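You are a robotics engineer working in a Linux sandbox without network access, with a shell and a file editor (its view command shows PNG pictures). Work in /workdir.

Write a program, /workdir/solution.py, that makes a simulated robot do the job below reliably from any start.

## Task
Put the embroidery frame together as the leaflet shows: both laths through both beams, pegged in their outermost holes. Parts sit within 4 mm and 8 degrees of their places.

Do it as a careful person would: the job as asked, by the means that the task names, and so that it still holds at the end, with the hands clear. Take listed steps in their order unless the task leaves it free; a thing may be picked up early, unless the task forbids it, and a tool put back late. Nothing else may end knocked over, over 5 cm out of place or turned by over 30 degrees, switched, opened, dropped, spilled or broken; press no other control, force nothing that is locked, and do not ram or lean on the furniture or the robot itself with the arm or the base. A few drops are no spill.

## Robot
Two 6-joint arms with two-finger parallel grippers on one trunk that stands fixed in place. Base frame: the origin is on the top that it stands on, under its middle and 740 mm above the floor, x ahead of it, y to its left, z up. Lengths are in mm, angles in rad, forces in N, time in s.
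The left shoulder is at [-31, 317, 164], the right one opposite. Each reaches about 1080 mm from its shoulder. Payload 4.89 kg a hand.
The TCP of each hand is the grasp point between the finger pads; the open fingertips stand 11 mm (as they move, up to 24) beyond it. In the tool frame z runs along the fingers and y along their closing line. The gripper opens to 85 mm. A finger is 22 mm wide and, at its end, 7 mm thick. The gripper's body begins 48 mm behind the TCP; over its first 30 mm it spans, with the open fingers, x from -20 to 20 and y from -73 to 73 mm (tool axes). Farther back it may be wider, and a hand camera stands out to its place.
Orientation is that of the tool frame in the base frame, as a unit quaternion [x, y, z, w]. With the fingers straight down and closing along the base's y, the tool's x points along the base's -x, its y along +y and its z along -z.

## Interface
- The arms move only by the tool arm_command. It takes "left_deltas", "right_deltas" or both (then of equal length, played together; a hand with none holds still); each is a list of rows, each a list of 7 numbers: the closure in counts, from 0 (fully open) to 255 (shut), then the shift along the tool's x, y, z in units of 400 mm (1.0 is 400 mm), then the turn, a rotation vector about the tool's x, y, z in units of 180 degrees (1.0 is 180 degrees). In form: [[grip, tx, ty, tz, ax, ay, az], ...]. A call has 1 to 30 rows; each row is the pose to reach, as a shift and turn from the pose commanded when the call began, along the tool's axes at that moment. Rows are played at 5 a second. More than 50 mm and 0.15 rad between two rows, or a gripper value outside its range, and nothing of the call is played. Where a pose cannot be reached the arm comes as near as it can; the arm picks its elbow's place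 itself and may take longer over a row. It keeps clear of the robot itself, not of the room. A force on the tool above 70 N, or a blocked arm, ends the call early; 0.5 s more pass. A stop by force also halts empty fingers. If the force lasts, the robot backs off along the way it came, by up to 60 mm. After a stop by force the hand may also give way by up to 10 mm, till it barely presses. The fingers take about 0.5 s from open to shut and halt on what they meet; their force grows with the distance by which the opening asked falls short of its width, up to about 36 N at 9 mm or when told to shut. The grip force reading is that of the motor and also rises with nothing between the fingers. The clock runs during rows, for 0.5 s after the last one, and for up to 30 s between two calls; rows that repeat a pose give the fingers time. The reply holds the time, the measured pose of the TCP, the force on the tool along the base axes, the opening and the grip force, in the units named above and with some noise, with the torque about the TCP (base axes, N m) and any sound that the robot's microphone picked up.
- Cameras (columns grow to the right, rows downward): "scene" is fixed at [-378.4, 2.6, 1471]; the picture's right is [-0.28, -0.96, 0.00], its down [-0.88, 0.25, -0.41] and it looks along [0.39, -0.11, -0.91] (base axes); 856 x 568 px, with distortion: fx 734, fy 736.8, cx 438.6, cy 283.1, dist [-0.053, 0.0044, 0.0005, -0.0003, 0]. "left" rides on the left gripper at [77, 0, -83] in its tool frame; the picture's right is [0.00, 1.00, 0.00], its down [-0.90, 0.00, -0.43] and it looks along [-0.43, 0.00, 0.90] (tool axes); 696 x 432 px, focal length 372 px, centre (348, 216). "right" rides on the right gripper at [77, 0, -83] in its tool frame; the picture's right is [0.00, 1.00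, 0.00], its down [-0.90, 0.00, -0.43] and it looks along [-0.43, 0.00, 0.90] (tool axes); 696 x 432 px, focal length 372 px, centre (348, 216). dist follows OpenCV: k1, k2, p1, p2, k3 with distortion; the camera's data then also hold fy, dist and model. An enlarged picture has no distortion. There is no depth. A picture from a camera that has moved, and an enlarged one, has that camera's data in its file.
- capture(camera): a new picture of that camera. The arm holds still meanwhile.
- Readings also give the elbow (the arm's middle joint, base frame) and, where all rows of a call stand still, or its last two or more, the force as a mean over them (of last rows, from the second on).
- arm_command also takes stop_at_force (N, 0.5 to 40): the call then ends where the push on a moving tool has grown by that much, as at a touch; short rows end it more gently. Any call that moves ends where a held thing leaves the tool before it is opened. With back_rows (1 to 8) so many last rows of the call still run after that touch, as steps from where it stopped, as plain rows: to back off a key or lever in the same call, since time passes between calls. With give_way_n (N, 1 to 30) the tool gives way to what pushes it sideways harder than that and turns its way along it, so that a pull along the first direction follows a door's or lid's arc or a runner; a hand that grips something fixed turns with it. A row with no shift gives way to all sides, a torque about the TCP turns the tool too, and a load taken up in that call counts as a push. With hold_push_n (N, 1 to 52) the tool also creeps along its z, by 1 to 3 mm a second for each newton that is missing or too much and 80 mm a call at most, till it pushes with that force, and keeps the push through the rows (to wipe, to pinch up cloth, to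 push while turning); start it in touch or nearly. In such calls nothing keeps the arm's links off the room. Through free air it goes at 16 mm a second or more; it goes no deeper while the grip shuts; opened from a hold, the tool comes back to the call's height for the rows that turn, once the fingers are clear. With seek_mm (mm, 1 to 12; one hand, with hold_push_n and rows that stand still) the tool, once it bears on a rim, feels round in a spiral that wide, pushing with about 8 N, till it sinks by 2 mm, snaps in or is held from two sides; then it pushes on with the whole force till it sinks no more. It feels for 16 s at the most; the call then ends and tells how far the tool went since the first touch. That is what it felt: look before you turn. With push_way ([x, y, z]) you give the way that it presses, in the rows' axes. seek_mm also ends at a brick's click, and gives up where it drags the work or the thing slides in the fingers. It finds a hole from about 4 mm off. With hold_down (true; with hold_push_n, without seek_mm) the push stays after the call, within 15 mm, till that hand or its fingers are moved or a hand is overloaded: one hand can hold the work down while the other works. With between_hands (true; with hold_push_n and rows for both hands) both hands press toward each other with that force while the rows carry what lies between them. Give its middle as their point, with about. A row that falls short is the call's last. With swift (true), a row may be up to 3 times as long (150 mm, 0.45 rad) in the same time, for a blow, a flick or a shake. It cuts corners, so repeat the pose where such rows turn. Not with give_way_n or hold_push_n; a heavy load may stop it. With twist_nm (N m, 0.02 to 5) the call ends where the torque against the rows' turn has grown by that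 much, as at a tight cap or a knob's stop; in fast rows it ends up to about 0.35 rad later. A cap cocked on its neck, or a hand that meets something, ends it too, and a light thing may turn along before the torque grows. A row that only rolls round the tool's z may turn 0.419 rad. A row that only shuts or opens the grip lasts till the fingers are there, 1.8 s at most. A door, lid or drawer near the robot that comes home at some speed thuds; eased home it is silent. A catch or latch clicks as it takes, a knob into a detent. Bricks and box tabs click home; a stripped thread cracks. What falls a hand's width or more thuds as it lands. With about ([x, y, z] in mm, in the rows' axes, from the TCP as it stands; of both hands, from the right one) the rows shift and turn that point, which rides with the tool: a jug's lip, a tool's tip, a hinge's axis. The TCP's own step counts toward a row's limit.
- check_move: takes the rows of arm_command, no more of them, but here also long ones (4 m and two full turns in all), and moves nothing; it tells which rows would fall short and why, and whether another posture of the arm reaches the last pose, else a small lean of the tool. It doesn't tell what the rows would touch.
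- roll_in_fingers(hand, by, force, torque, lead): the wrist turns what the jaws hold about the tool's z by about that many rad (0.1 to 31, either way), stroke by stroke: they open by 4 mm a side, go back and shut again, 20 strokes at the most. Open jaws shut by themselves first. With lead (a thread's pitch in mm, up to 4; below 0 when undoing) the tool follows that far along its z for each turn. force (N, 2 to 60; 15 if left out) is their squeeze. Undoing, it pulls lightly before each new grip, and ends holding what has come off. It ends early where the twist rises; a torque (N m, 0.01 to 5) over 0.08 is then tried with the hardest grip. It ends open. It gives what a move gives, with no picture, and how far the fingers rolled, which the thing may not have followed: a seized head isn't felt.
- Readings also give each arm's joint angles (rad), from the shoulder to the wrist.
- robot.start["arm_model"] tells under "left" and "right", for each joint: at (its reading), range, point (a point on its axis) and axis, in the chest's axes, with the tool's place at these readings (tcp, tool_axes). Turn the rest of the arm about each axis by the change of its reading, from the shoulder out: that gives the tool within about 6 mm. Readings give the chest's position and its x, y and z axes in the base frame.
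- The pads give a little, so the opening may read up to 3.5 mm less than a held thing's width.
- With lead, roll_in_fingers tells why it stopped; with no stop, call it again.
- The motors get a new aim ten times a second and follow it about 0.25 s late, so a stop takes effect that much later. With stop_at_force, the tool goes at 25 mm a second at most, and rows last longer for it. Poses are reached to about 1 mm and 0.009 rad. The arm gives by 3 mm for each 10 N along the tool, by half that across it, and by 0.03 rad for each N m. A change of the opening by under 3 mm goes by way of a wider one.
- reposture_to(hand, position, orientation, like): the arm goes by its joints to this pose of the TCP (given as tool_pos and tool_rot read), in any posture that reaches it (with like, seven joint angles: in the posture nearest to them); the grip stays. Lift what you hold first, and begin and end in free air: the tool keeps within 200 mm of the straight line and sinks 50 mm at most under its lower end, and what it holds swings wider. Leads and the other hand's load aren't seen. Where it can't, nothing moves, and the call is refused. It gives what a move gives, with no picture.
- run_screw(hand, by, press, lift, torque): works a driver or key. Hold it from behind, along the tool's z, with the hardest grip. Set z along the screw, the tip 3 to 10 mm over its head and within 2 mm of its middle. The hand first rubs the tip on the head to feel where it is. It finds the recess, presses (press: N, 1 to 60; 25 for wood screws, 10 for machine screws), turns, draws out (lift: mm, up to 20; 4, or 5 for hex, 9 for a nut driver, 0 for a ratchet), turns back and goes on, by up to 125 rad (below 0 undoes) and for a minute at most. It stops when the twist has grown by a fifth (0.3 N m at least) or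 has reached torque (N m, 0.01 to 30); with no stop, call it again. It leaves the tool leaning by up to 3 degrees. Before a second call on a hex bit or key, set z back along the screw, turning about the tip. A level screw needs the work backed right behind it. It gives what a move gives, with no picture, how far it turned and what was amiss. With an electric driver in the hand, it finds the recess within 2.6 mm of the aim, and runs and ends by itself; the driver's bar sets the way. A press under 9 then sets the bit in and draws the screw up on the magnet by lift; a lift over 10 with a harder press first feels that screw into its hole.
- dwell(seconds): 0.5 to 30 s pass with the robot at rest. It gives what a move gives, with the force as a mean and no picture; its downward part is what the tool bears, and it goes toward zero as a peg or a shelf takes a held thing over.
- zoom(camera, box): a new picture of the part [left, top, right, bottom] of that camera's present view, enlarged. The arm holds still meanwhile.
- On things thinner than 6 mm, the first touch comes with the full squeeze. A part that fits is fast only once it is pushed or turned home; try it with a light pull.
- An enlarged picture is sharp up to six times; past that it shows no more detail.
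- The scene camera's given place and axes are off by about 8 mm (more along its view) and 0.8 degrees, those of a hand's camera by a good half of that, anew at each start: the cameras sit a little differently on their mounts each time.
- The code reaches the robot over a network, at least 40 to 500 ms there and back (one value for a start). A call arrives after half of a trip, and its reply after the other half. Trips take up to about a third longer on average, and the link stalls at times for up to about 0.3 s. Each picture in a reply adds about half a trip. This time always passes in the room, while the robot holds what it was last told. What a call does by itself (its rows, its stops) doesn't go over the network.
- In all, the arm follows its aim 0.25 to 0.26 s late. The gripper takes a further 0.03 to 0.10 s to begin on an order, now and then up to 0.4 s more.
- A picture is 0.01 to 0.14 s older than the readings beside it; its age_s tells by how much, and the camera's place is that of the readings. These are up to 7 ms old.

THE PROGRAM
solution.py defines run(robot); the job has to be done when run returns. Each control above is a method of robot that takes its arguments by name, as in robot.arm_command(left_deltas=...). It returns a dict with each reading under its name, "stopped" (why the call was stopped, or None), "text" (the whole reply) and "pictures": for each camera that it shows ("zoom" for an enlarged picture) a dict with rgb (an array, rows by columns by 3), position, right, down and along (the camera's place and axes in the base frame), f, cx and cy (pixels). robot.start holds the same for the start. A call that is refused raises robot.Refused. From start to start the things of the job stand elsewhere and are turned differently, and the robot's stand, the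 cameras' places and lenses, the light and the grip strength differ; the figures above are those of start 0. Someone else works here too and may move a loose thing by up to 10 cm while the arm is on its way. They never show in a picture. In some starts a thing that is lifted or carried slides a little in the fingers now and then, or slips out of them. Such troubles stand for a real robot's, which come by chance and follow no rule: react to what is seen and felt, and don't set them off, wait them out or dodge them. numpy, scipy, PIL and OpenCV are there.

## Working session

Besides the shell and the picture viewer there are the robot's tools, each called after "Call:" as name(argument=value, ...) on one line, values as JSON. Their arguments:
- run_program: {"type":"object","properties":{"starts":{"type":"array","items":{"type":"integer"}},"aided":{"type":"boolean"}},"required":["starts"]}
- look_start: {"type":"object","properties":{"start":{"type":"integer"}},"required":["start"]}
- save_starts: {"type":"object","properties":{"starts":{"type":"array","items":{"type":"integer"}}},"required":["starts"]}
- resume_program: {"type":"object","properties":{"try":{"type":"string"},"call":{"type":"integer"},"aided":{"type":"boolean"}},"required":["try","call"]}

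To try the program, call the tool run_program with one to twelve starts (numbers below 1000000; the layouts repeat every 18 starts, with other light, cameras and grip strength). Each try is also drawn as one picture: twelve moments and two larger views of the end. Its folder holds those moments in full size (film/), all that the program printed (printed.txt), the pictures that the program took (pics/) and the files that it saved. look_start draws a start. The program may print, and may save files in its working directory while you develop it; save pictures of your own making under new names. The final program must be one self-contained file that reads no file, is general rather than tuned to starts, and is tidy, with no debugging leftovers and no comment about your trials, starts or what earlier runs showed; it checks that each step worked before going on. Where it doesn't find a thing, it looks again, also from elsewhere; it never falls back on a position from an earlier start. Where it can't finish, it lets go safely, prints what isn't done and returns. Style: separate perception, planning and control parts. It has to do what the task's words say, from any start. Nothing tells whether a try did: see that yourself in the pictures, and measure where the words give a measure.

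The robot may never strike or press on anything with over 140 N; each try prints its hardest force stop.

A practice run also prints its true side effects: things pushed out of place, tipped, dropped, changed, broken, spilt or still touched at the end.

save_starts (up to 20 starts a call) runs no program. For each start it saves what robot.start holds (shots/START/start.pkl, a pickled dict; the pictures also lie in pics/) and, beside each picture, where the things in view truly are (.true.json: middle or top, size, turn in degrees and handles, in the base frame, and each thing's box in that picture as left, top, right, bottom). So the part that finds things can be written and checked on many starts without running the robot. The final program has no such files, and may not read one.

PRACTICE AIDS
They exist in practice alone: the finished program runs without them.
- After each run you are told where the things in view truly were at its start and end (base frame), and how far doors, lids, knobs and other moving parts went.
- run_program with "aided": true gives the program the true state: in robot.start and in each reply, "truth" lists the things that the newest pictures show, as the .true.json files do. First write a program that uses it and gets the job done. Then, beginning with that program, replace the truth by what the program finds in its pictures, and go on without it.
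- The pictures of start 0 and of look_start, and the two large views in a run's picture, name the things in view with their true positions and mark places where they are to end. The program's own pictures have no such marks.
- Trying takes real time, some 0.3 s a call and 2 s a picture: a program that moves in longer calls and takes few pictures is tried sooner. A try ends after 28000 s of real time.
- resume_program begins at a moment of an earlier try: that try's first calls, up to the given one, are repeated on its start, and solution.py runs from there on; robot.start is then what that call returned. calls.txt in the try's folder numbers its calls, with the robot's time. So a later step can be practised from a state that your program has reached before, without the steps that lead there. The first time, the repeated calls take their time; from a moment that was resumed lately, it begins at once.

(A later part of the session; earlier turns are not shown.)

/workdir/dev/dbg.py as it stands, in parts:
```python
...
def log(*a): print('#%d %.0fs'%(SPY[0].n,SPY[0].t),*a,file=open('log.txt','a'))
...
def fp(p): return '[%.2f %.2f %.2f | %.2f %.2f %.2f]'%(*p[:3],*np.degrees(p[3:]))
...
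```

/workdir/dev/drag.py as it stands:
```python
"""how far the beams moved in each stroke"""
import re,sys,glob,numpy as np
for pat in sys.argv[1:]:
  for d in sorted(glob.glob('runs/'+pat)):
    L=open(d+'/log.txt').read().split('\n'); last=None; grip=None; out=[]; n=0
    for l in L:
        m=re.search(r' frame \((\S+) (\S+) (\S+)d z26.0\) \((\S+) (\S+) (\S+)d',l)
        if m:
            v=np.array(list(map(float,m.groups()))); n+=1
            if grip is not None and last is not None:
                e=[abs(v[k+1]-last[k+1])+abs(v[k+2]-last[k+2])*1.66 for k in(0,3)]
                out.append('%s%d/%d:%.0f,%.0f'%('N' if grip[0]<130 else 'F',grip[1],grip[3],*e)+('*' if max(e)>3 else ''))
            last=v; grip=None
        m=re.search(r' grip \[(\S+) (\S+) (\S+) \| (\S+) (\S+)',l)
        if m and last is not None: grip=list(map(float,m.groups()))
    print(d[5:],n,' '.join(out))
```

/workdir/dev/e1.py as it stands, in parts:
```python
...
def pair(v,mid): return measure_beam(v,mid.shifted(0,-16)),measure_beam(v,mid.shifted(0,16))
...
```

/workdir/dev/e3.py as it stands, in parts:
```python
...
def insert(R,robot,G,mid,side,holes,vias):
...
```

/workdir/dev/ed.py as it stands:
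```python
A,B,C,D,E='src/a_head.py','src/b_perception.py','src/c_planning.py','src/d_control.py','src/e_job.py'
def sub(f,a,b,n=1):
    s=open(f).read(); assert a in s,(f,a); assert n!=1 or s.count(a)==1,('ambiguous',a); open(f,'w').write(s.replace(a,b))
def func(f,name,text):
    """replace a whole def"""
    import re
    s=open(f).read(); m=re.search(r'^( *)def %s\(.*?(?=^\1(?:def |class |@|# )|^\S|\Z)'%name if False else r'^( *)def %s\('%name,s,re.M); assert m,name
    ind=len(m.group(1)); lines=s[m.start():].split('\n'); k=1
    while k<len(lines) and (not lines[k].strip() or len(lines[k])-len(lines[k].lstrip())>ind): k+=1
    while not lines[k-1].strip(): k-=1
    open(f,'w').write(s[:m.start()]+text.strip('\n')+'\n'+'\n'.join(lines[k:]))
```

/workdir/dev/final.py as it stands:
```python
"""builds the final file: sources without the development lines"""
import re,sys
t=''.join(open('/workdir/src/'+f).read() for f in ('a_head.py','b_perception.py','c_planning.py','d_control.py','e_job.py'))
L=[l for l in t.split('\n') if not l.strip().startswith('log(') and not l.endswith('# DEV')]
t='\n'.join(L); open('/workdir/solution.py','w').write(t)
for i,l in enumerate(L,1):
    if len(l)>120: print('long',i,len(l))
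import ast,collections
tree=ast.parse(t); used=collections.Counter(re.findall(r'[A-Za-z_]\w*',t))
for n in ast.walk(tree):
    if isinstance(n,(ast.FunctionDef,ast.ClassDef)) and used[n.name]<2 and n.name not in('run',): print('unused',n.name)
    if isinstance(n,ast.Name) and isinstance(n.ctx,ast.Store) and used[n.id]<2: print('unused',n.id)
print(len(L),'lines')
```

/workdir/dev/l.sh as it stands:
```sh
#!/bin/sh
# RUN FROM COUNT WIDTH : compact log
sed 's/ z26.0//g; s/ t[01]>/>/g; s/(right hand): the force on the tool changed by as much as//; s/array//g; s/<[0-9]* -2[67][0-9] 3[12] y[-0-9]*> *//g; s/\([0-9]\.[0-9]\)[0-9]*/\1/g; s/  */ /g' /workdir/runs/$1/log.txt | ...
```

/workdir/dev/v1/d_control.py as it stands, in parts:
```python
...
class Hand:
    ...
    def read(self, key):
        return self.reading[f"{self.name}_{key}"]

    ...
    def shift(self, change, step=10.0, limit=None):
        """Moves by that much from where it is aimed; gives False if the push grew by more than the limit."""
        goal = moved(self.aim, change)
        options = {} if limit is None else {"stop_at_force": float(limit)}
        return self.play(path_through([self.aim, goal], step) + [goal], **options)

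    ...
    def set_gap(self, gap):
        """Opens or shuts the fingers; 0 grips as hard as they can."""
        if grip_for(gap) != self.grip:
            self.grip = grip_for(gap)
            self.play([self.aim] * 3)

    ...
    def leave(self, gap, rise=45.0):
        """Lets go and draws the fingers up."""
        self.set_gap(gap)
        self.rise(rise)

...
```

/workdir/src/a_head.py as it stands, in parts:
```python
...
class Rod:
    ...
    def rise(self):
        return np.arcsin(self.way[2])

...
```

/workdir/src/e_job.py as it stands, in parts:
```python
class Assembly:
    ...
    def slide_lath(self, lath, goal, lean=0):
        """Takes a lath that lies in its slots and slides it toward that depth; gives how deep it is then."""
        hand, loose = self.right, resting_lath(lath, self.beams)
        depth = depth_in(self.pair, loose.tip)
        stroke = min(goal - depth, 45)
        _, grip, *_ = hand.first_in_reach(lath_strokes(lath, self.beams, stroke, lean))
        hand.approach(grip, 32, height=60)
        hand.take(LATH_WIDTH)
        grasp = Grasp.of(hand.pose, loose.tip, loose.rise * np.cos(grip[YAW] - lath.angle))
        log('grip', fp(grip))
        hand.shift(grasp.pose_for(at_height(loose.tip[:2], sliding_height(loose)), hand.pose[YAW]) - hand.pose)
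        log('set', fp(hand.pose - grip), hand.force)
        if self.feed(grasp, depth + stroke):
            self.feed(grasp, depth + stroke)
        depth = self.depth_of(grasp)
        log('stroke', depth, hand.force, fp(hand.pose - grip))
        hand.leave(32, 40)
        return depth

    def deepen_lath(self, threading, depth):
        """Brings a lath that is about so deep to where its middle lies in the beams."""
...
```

```bash
cd /workdir; python dev/drag.py '057*'; for s in 300 302 304 305 308; do echo "== $s"; grep -B9 -A2 TROUBLE runs/057_start$s/log.txt | head -14 | sed 's/ z26.0//g; s/ t[01]>/>/g; s/(right hand): the force on the tool changed by as much as//; s/array//g; s/<[0-9]* -2[67][0-9] 3[12] y[-0-9]*> *//g; s/\([0-9]\.[0-9]\)[0-9]*/\1/g; s/  */ /g' | cut -c1-230; done
```

```text
057_start210 20 N238/90:0,0 F239/-91:0,0 F215/-90:0,0 N216/89:17,16* N208/-90:0,0 F215/-90:0,0 F195/-90:0,0 N197/-90:1,1 F188/-90:0,0 N194/-90:0,0
057_start212 21 N237/90:0,0 F238/-89:0,0 N215/90:0,0 F216/-89:0,0 F202/-90:0,6* N203/-89:0,0 F188/-89:0,0 N190/-89:0,0 N195/-90:0,0 F194/-90:4,1* F201/-89:1,1
057_start300 19 N239/90:0,0 F239/-91:0,0 N216/89:0,0 F216/-90:0,0 F203/-90:0,0 N203/-90:1,1 F190/-90:0,0 N192/-90:0,0 N191/-90:0,0 F194/-90:0,0
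057_start301 19 N239/90:0,0 F239/-91:1,1 F215/-90:0,0 N215/90:0,0 F203/-90:0,0 N203/-90:0,0 F189/-90:0,0 N190/-90:0,0 N196/-90:0,0 F195/-90:0,0
057_start302 17 F219/-89:1,1 N218/90:0,1 F207/-88:0,0 N204/-88:1,1 F193/-89:0,0 N193/-89:0,0 F195/-89:0,0 N192/-89:0,0
057_start303 19 N237/90:0,0 F237/-89:0,0 N214/89:0,0 F216/-90:0,0 F202/-89:0,0 N201/-89:0,0 N186/-89:0,0 F186/-89:0,0 F199/-89:0,0
057_start304 18 F218/-90:1,1 N219/90:0,0 N206/-90:0,0 F206/-90:1,1 N193/-89:0,0 F198/-89:0,0 F191/-89:0,0 N191/-89:0,0
057_start305 20 F237/-89:0,0 N238/89:0,0 F214/-90:0,0 N216/-90:0,0 N203/-90:0,0 F203/-90:0,0 N190/-90:0,0 F189/-90:0,0 N194/-90:0,0 F194/-90:0,0
057_start306 18 F218/-90:0,0 N222/89:0,0 N206/-90:1,2 F207/-90:1,1 N195/-89:0,0 F195/-89:0,0 F187/-90:1,1 N192/-89:0,0
057_start307 17 F218/-90:1,0 N220/90:0,0 N206/-89:0,1 F207/-89:0,0 F193/-90:0,0 N194/-90:0,0 F191/-90:0,0 N193/-90:0,0
057_start308 18 N238/89:0,0 F218/-90:0,0 N222/89:1,0 N205/-89:0,0 F206/-89:0,0 N193/-89:0,0 F194/-89:0,0 N191/-89:0,0 F192/-89:0,0
057_start309 19 F238/-89:0,0 N238/90:0,0 F215/-89:0,0 N215/-89:1,0 F203/-89:0,0 N203/-89:1,0 N191/-89:0,0 F191/-89:0,0 F188/-89:0,0 N195/-89:0,1
== 300
#0 0s MARK 0
#2 11s MARK 1
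#16 32s cal [ 3.3 -5.7 3.0 0. 0.0 0.0]
#16 32s MARK 2
#18 39s pegs [([ 33.4, -267.4]), ([ 82.5, -267.9]), ([ 133.5, -268.2]), ([ 183.0, -268.5])] [] 
#22 47s beams (83.3 143.2 -17.0d) (91.6 285.2 18.5d) rel [-33.5 138.2 ] <84 143 13 y-107> <92 285 13 y-72>
#26 53s STOP right [75.0 146.4 42.6 | -17.0 -0.1 0.1] for [73.6 146.1 30.9 | -17.0 -0.0 -0.0] [-0.5 1. 1.9]
#26 53s TROUBLE <150 76 13 y-107> <92 285 13 y-72> <110 -158 24 y-90> <109 -210 24 y-90> 
#30 61s pegs [([ 33.6, -267.5]), ([ 82.6 , -268.0]), ([ 133.6, -268.3]), ([ 183.2, -268.7])] [] 
#34 68s beams (150.1 76.1 -16.8d) (91.6 285.4 18.5d) rel [-116.6 183.4] <150 76 13 y-107> <92 285 13 y-72>
== 302
#108 178s track [-0.0 -0.1 -0.4] -0.4
#111 186s enter 0.3 True 84.9 12.7 [ 2.2 0.4 -0.3]
#116 192s depth 85.0 (189.4 95.8 -90.7d z16.0) <108 -160 24 y-90> <189 96 12 y179>
#121 200s grip [188.8 50.8 30.3 | -90.7 30.0 0.0]
#122 201s set [-0.3 0.7 2.0 | -0.0 -1.0 -0.0] [-0.1 -0.3 0.3]
#124 205s stroke 130.1 [2. 0. 1.1] [0.1 46.2 1.9 | -0.1 -1.1 -0.0]
#129 212s depth 129.9 (189.6 140.7 -91.2d z16.0) <108 -160 24 y-90> <190 141 13 y179>
#129 212s MARK 3
#137 233s STOP left [177.0 218.3 24.8 | 5.7 26.0 0.0] for [187.3 255.6 23.3 | 9.9 25.7 -0.1] (left hand): the force on the tool changed by as much as w [-2.1 0.3 6.7]
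#137 233s TROUBLE <111 196 13 y-84> <108 227 13 y-84> <108 -160 24 y-90> <207 195 13 y-175> 
#144 250s pegs [([ 33.6, -270.1]), ([ 82.5, -270.3]), ([ 133.4, -270.3]), ([ 182.9, -270.2])] [] 
#148 258s beams (111.4 195.2 5.7d) (108.2 227.1 5.7d) rel [ 0.0 31.9] <112 196 13 y-84> <108 227 13 y-84>
== 304
#133 244s stroke 87.1 [-1.6 0.5 -0.9] [-7.8 44.2 3.9 | 0.0 -1.9 0.1]
#135 246s STOP right [39.1 156.6 34.3 | -80.3 26.0 0.1] for [39.0 157.2 73.9 | -80.4 25.9 0.2] [-0.2 -0.2 0. ]
#139 250s depth 86.4 (39.0 157.3 -80.2d z16.0) <39 157 12 y-170> <219 233 13 y-171>
#145 258s grip [46.5 113.7 30.4 | -80.2 28.0 0.0]
#146 259s set [-1.0 -0.3 2.0 | -0.1 -0.7 -0.0] [ 0.4 -0.2 -0.5]
#148 263s stroke 130.7 [-0.3 0.2 0.1] [-8.4 43.4 1.7 | -0.1 -0.7 -0.0]
#152 268s STOP right [38.0 156.4 69.6 | -80.3 27.2 -0.0] for [47.0 110.4 77.7 | -80.0 25.0 0.0] [ 0.2 -0.2 0.7]
#153 269s STOP right [38.0 156.4 69.5 | -80.3 27.2 -0.0] for [44.1 126.9 112.0 | -80.0 15.0 0.0] [-0.8 0. -0.6]
#154 270s STOP right [38.0 156.4 69.5 | -80.3 27.2 -0.0] for [46.9 111.0 137.6 | -80.0 25.0 0.0] [ 0.8 -0.6 -0.6]
#154 270s TROUBLE <123 227 13 y-80> <118 259 13 y-80> <31 201 13 y-170> <219 233 13 y-171> 
#155 270s STOP right [38.0 156.4 69.5 | -80.3 27.2 -0.0] for [37.8 157.1 103.0 | -80.3 27.1 0.0] [ 0.2 -0.2 0.6]
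#162 289s pegs [([ 33.4, -269.7]), ([ 82.5, -269.9]), ([ 133.2, -269.9]), ([ 182.8 , -269.7])] [] 
--
#398 674s hole [233.5 290.3] [234.1 290.8] tip [233.4 269.5 41.5] <233 269 63 y-90>
== 305
#156 253s stroke 87.1 [0.4 0.5 0.3] [-8.2 44.5 3.1 | 0.1 -1.9 0.0]
#158 256s STOP right [37.8 155.6 50.8 | -79.7 26.0 0.0] for [38.0 155.5 73.6 | -79.8 26.0 0.1] [-0.4 0.2 0.1]
#162 260s depth 86.7 (37.6 156.2 -80.0d z16.0) <38 156 12 y-170> <218 231 13 y-170>
#167 267s grip [45.2 112.6 30.4 | -80.0 28.0 0.0]
#168 268s set [0.7 0.4 1.4 | 0.1 -0.8 0.0] [ 0.5 0.8 -0.6]
#170 272s stroke 129.8 [0.8 0.1 0. ] [-7.1 42.9 1.7 | 0.1 -0.7 -0.1]
#174 277s STOP right [38.1 155.6 91.2 | -79.8 27.2 -0.1] for [47.3 109.3 77.7 | -79.6 25.0 0.0] [-1.2 0.8 0.1]
#175 278s STOP right [38.0 155.4 93.0 | -79.8 27.2 -0.1] for [44.3 125.7 112.0 | -79.6 15.0 0.0] [-0.9 0.2 -0.1]
#176 279s STOP right [38.0 155.4 92.8 | -79.8 27.1 -0.1] for [47.2 109.8 137.6 | -79.6 25.0 0.0] [-0.4 0.2 0.9]
#176 279s TROUBLE <122 227 13 y-80> <117 259 13 y-80> <30 199 13 y-170> <218 231 13 y-170> 
#183 297s pegs [([ 33.0, -270.0]), ([ 81.9, -270.4]), ([ 133. , -270.3]), ([ 182.5, -270.1])] [] 
#191 311s beams (122.2 227.4 10.1d) (116.6 258.9 10.1d) rel [-0.0 32. ] <122 227 13 y-80> <117 259 13 y-80>
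== 308
#140 246s stroke 86.6 [-0.1 -0.3 -0.6] [-7.6 44.3 2.9 | -0.0 -1.6 0.3]
#142 249s STOP right [38.9 156.8 36.0 | -80.4 26.3 0.3] for [38.6 157.0 73.5 | -80.3 26.0 0.1] [-0.5 -0.4 0. ]
#146 253s depth 86.6 (38.6 157.1 -80.4d z16.0) <39 157 12 y-170> <219 233 13 y-170>
#151 259s grip [46.0 113.5 30.4 | -80.4 28.0 0.0]
#152 260s set [0.1 0.3 1.9 | 0.0 -0.8 0.2] [ 0.7 0. -0.9]
#154 264s stroke 129.6 [0.6 0. 0.1] [-7.3 42.3 1.2 | 0.0 -0.8 0.2]
#158 269s STOP right [38.8 156.5 66.4 | -80.3 27.1 0.2] for [47.0 110.1 77.7 | -80.1 25.0 0.0] [-0.8 0.6 -0.4]
#159 270s STOP right [38.8 156.5 66.3 | -80.4 27.2 0.2] for [44.1 126.6 112.0 | -80.1 15.0 0.0] [ 0.1 -0.1 -1.6]
#160 270s STOP right [38.8 156.5 66.3 | -80.4 27.2 0.2] for [46.9 110.7 137.6 | -80.1 25.0 0.0] [ 0.5 0.5 -0.5]
#160 270s TROUBLE <123 227 13 y-80> <118 259 13 y-80> <31 200 13 y-170> <219 233 13 y-170> 
#161 271s STOP right [38.8 156.5 66.3 | -80.4 27.2 0.2] for [38.9 156.9 105.7 | -80.4 27.0 0.2] [ 0.1 -0.7 -0.3]
#168 289s pegs [([ 61.1, -270.9]), ([ 110.5, -271.5]), ([ 161.2, -272.5]), ([ 210.4, -273.0])] [] 
```

```bash
cd /workdir; for d in runs/05[1467]_*; do if [ -f $d/log.txt ]; then awk -v d=$d '/MARK/{m=$4} /STOP.*held thing/{print d, "step",m, $5,$6,$7}' $d/log.txt; fi; done; grep -c "held thing left" runs/05[1467]_*/printed.txt | grep -v ":0"; cat > /tmp/e2.py <<'EOF'
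import sys; sys.path.insert(0,'dev')
from ed import *
sub(E,'''        log('stroke', depth, hand.force, fp(hand.pose - grip))
        hand.leave(32, 40)
''','''        log('stroke', depth, hand.force, fp(hand.pose - grip))
        hand.set_gap(32)
        if not hand.shift([*-stroke / 2 * self.pair.across, 40], step=20):
            hand.rise(40)
''')
EOF
python /tmp/e2.py; grep -n "leave(" src/*.py
```

```text
runs/054_start209 step 6 [165.00 -63.10 95.00
runs/054_start209 step 6 [164.70 -122.70 95.20
runs/054_start209 step 6 [165.90 -28.60 94.40
runs/054_start209 step 6 [160.50 -15.50 100.20
runs/054_start209 step 6 [165.40 -112.90 94.90
runs/054_start209 step 6 [182.10 -28.70 100.50
runs/057_start303 step 8 [226.60 78.70 96.00
runs/057_start303 step 8 [165.80 -73.90 94.80
runs/057_start304 step 7 [165.30 -55.30 95.30
runs/051_start100/printed.txt:2
runs/051_start102/printed.txt:1
runs/054_start209/printed.txt:6
runs/057_start303/printed.txt:2
runs/057_start304/printed.txt:1
src/d_control.py:145:    def leave(self, gap, rise=45.0):
src/e_job.py:51:            self.left.leave(85)
src/e_job.py:89:        hand.leave(40)
src/e_job.py:235:                hand.leave(32, 40)
src/e_job.py:384:                hand.leave(30, 40)
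```

```bash
cd /workdir; n=$(grep "MARK 6" runs/054_start209/log.txt | cut -d' ' -f1 | tr -d '#'); echo $n; dev/l.sh 054_start209 $n 90 170; cat runs/054_start209/printed.txt | cut -c1-150
```

```text
453
#453 742s frame (138.2 109.5 0.0d) (137.5 290.4 0.1d) rel [ 0.0 -180.8] [82.9 83.0] <138 110 13 y-90> <137 291 13 y-90> <43 201 13 y-180> <233 201 13 y-180>
#453 742s MARK 6
#455 746s pegs [([ 33.7, -270.2]), ([ 82.5, -270.5]), ([ 133.6 , -270.6]), ([ 183.2, -270.4])] [] 
#457 750s beams (138.1 109.8 0.2d) (137.3 290.4 0.3d) rel [ -0.1 180.6] <138 110 13 y-90> <137 291 13 y-90>
#459 755s depth 83.3 (232.7 201.3 -89.8d z16.0) <43 201 13 y-180> <233 201 13 y-180>
#466 776s STOP right [165.0 -63.1 95.0 | 4.9 30.1 0.2] for [165.0 -5.5 95.5 | -70.0 30.0 0.0] 1 (right hand): the held thing left the tool; the commanded [0.6 0.3 0.3]
#466 776s TROUBLE <138 110 13 y-90> <137 291 13 y-90> <43 201 13 y-180> <233 201 13 y-180> <177 -43 22 y-100 t180>
#470 782s NOT FOUND the block for the pegs [122.1 -236.1 129.8 | 90.9 32.2 -0.2]
#472 784s pegs [([ 33.2, -270.2]), ([ 83.3, -270.1]), ([ 133.1, -269.7])] [([ 183.2, -270.4])] <177 -43 22 y-100 t180>
#474 789s beams (138.0 109.9 0.0d) (137.2 290.5 0.2d) rel [ -0.5 180.5] <138 110 13 y-90> <137 291 13 y-90>
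#478 801s proud -5.8 [-0.7 0.1 1.2] <177 -43 22 y-100 t180>
#491 822s peg fit 0.0 3 -1.0
#491 822s fallen [177.3 -41.9] Rod(tip=([176.3, -43.4, 43.3]), way=([-0.0, 0. , 1. ])) <177 -43 22 y-100 t180>
#496 835s gripped 15.0 [176.6 -43.4 27.1 | -75.0 0.0 0.0]
#498 841s STOP right [164.9 -30.2 50.2 | -74.9 42.7 0.4] for [164.9 -30.0 15.0 | -74.9 42.9 0.0] [ 0.8 -0.3 -0.5]
#503 852s pegs [([ 33.4, -270.1 ]), ([ 83.0, -270.2]), ([ 133.3, -270.5])] [([ 183.2, -270.4])] <169 -37 8 y-162 t90>
#514 870s peg fit 0.0 3 -0.8
#514 870s fallen [165.5 -26.3] Rod(tip=([175.7, -57.5, 7.0]), way=([ 0.3, -0.9, -0.0])) <169 -37 8 y-162 t90>
#519 880s gripped 14.7 [162.0 -15.3 24.1 | 108.0 55.0 0.0]
#522 892s hole None [ 183.2 -270.4] tip [ 183.9 -292.5 49.9] <184 -292 72 y-66>
#528 901s STOP right [183.8 -252.9 60.1 | -89.9 -35.1 0.0] for [182.6 -253.2 49.7 | -90.0 -34.9 0.2] 4 [0.4 0.1 0.6]
#528 901s in [0.4 0.6 5.9] [0.4 0.1 0.6]
#533 913s pegs [([ 33.4, -270.0]), ([ 82.7, -270.3 ]), ([ 133.2, -270.4]), ([ 183.3, -270.2])] [] 
#535 917s beams (138.1 110.2 0.2d) (137.2 290.7 0.2d) rel [ -0.1 180.5] <138 110 13 y-90> <137 291 13 y-90>
#537 922s depth 83.1 (232.7 201.3 -89.8d z16.0) <43 201 13 y-180> <233 201 13 y-180>
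#544 940s STOP right [164.7 -122.7 95.2 | 81.8 30.1 -0.3] for [165.0 -5.5 95.5 | -69.9 30.0 -0.0] (right hand): the held thing left the tool; the commanded [0.4 0.2 1.1]
#544 940s TROUBLE <138 110 13 y-90> <137 291 13 y-90> <43 201 13 y-180> <233 201 13 y-180> <229 -194 16 y-94 t90>
#548 945s pegs [([ 33.5, -270.0]), ([ 83.0, -270.2]), ([ 133.3, -270.4 ])] [([ 183.2, -270.2])] <229 -194 16 y-94 t90>
#549 949s OFF right [-6.7 1.3 -0.9 | 0.8 -0.0 0.0]
#551 950s beams (138.2 109.9 0.2d) (137.4 290.3 0.2d) rel [ -0.2 180.3] <138 110 13 y-90> <137 291 13 y-90>
#554 961s proud -5.7 [ 0. 0.2 -0.5] <229 -194 16 y-94 t90>
#567 982s peg fit 0.0 3 -0.5
#567 982s fallen [ 220.3 -196.1] Rod(tip=([ 250.3, -195.3, 14.9 ]), way=([ 1. , -0.0, 0. ])) <229 -194 16 y-94 t90>
#574 996s gripped 14.8 [216.9 -193.1 32.0 | -3.8 0.0 0.0]
#576 1004s STOP right [165.2 -30.0 24.2 | -74.7 0.1 0.1] for [165.0 -30.1 15.4 | -74.9 0.1 0.0] 5 [-0.8 -0.6 0.8]
#581 1015s pegs [([ 33.5, -270.2]), ([ 82.3, -270.6 ]), ([ 133.4, -270.6])] [([ 183.2, -270.4])] <172 -41 8 y-165 t90>
#592 1033s peg fit 0.0 3 -0.7
#592 1033s fallen [169.2 -29.8] Rod(tip=([178.1, -61.5, 6.8]), way=([ 0.2, -0.9, -0.0])) <172 -41 8 y-165 t90>
#597 1044s gripped 15.0 [166.2 -18.8 24.1 | 105.5 55.0 0.0]
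#599 1048s STOP right [165.9 -28.6 94.4 | 87.8 46.9 0.3] for [165.0 -112.6 95.0 | -59.4 -21.0 -0.0] (right hand): the held thing left the tool; the commanded [-0.1 -0.1 -
#599 1048s TROUBLE <138 110 13 y-90> <137 291 13 y-90> <43 201 13 y-180> <233 201 13 y-180> <148 14 8 y-153 t90>
#603 1053s pegs [([ 33.5, -270.1]), ([ 83.1, -270.3]), ([ 133.4, -270.6])] [([ 183.1, -270.3])] <148 14 8 y-153 t90>
#605 1058s beams (138.2 109.9 0.1d) (137.3 290.5 0.2d) rel [ -0.4 180.5] <138 110 13 y-90> <137 291 13 y-90>
#608 1068s proud -7.7 [ 0.1 0.1 -0.7] <148 14 8 y-153 t90>
#621 1090s peg fit 0.0 3 -0.7
#621 1090s fallen [152.4 4.0] Rod(tip=([138.1, 32.6, 7.1]), way=([-0.4, 0.8, -0.0])) <148 14 8 y-153 t90>
#626 1103s gripped 14.5 [153.2 2.7 25.4 | -63.2 0.0 0.0]
#627 1108s STOP right [160.5 -15.5 100.2 | 30.9 0.1 0.4] for [163.8 -26.7 100.0 | 88.1 0.5 0.0] 2 (right hand): the held thing left the tool; the commanded [-0.3 -0.2 -0.
#627 1108s TROUBLE <138 110 13 y-90> <137 291 13 y-90> <43 201 13 y-180> <233 201 13 y-180> <147 -16 8 y-77 t90>
#631 1114s pegs [([ 33.5, -270.3]), ([ 82.5, -270.6]), ([ 133.4, -270.7])] [([ 183.3, -270.5])] <147 -16 8 y-77 t90>
#633 1119s beams (138.3 110.0 0.1d) (137.5 290.6 0.2d) rel [ -0.2 180.5] <138 110 13 y-90> <137 291 13 y-90>
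#636 1129s proud -6.3 [ 0.1 -0.2 0.2] <147 -16 8 y-77 t90>
#649 1150s peg fit 0.0 3 -0.8
#649 1150s fallen [158.3 -14.2] Rod(tip=([126.5, -20.9, 6.9]), way=([-0.9, -0.2, -0.0])) <147 -16 8 y-77 t90>
#654 1162s gripped 15.0 [159.2 -13.7 25.4 | 12.4 0.0 0.0]
#656 1171s STOP right [165.4 -30.0 25.0 | 104.9 0.5 0.1] for [164.9 -30.0 14.5 | 105.0 0.5 0.0] 5 [0. 0.3 0.8]
#661 1178s pegs [([ 33.6, -270.2]), ([ 82.4, -270.6 ]), ([ 133.3, -270.6])] [([ 183.1, -270.4])] <167 -43 8 y15 t90>
#672 1196s peg fit 0.0 3 -0.6
#672 1196s fallen [164.2 -32.4] Rod(tip=([172.4, -63.7, 7.0]), way=([ 0.2, -0.9, -0.0])) <167 -43 8 y15 t90>
#677 1207s gripped 15.1 [160.7 -21.0 24.1 | 105.3 55.0 0.0]
#680 1217s STOP right [165.4 -112.9 94.9 | -59.2 -21.2 -0.0] for [183.1 -275.3 94.7 | -90.0 -34.8 0.0] (right hand): the held thing left the tool; the commanded [-0.1 0.1
#680 1217s TROUBLE <138 110 13 y-90> <137 291 13 y-90> <43 201 13 y-180> <233 201 13 y-180> <273 -18 7 y-166 t90>
#684 1226s pegs [([ 33.6, -270.1]), ([ 82.8 , -270.4]), ([ 133.5, -270.6])] [([ 183.3, -270.4 ])] <273 -18 7 y-166 t90>
#686 1230s beams (138.0 109.8 0.1d) (137.3 290.3 0.2d) rel [ -0.2 180.4] <138 110 13 y-90> <137 291 13 y-90>
#691 1243s proud -6.3 [ 0.1 -0.3 1.1] <273 -18 7 y-166 t90>
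#704 1264s peg fit 0.0 3 -0.6
#704 1264s fallen [275.8 -28.8] Rod(tip=([267.7, 2.8 , 6.8]), way=([-0.2, 0.9, -0. ])) <273 -18 7 y-166 t90>
#708 1275s STOP right [275.8 -29.5 49.6 | -75.3 -0.1 0.0] for [276.0 -29.6 24.6 | -75.6 -0.0 0.0] [-0.2 -0.2 0.5]
#712 1285s STOP right [276.8 -30.2 42.4 | 104.3 0.0 0.0] for [276.1 -29.6 25.3 | 104.3 0.0 0.0] [-0.8 -0.5 0.1]
#716 1291s STOP right [274.0 -24.0 33.4 | 104.3 30.3 0.0] for [274.3 -23.2 27.2 | 104.3 30.0 0.0] [ 0.6 0.7 -0.1]
#721 1298s STOP right [273.6 -23.0 27.3 | 104.5 0.1 -0.1] for [274.3 -22.9 26.1 | 104.3 0.0 -0.0] [-1.2 -0.8 -0.7]
#722 1299s gripped 14.9 [274.3 -22.8 25.4 | 104.3 0.0 0.0]
#723 1306s STOP right [182.1 -28.7 100.5 | -46.6 0.0 0.2] for [182.0 -28.9 100.0 | -46.9 -0.0 -0.0] 0 (right hand): the held thing left the tool; the commanded [-0.1 -0.3
#723 1306s TROUBLE <138 110 13 y-90> <137 291 13 y-90> <43 201 13 y-180> <233 201 13 y-180> <199 -29 8 y64 t90>
Trouble: stopped in row 21 (right hand): the held thing left the tool; the commanded pose is now the measured one
Trouble: stopped in row 9 (right hand): the held thing left the tool; the commanded pose is now the measured one
Trouble: stopped in row 8 (right hand): the held thing left the tool; the commanded pose is now the measured one
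Trouble: stopped in row 22 (right hand): the held thing left the tool; the commanded pose is now the measured one
Trouble: stopped in row 1 (right hand): the held thing left the tool; the commanded pose is now the measured one
Trouble: stopped in row 30 (right hand): the held thing left the tool; the commanded pose is now the measured one
Not done: peg 1, peg 2, peg 3, peg 4, the last check
```

```bash
cd /workdir; python dev/final.py; python -c "import solution"; python -m pyflakes solution.py 2>/dev/null; grep -n "#" solution.py | cut -c1-170
```

```text
1658 lines
13:# Sizes of the parts, in mm.
23:SHAFT_RIMS = np.array([(0.0, 1.0), (4.0, 2.9), (PEG_SHAFT, 2.9)])  # distance from the tip, radius
126:# ---------------------------------------------------------------- perception
573:# ------------------------------------------------------------------ planning
575:# A pose of the tool is x, y, z, yaw, lean, roll. With no turn the fingers point down and close
576:# along y, and the camera is on the -x side; a lean tips the wrist away from the camera's side.
635:# The work is done on the free table between the robot's mast, the feet of its arms and the leaflet.
660:# A lath's depth counts from where it enters the beams while they lie side by side, and stays tied to the far beam.
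704:# Beside the mast the hand has room for short strokes only.
996:# ------------------------------------------------------------------- control
1171:    # Looking
1226:    # The beams
1303:    # The laths
1430:    # Drawing the frame out
1498:    # The pegs
1617:    # The whole
```

```bash
cd /workdir; head -4 src/e_job.py | cat -A | head -4; tail -3 src/d_control.py | cat -A | cut -c1-80; python - <<'EOF'
p='/workdir/src/e_job.py'; t=open(p).read()
t='\n# ------------------------------------------------------------------- the job\n\n'+t.lstrip('\n')
open(p,'w').write(t)
EOF
python dev/final.py; sed -n 1150,1166p solution.py; mkdir -p dev/v2; cp src/*.py dev/v2/; cp solution.py dev/final_v2.py
```

```text
$
$
class Assembly:$
    """The job, step by step. Each step looks first, acts, and checks what came of it."""$
        return View(picture, self.camera, self.pose[:3])$
$
$
1659 lines
    def look(self):
        picture = self.robot.capture(camera=self.name)["pictures"][self.name]
        self.camera = self.camera or Camera(picture, self.pose[:3])
        return View(picture, self.camera, self.pose[:3])



# ------------------------------------------------------------------- the job

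class Assembly:
    """The job, step by step. Each step looks first, acts, and checks what came of it."""

    TRIES = 15

    def __init__(self, robot):
        self.robot = robot
        self.left, self.right = Hand(robot, "left"), Hand(robot, "right")
```

```bash
cd /workdir; python - <<'EOF'
p='/workdir/src/e_job.py'; t=open(p).read()
open(p,'w').write(t.lstrip('\n').join(['\n','']))
p='/workdir/src/d_control.py'; t=open(p).read()
open(p,'w').write(t.rstrip('\n')+'\n\n')
EOF
python dev/final.py; python - <<'EOF'
import re
t=open('/workdir/solution.py').read()
print([t[m.end():m.end()+30] for m in re.finditer(r'\n\n\n\n',t)])
EOF
cp src/*.py dev/v2/; cp solution.py dev/final_v2.py
```

```text
1658 lines
[]
```

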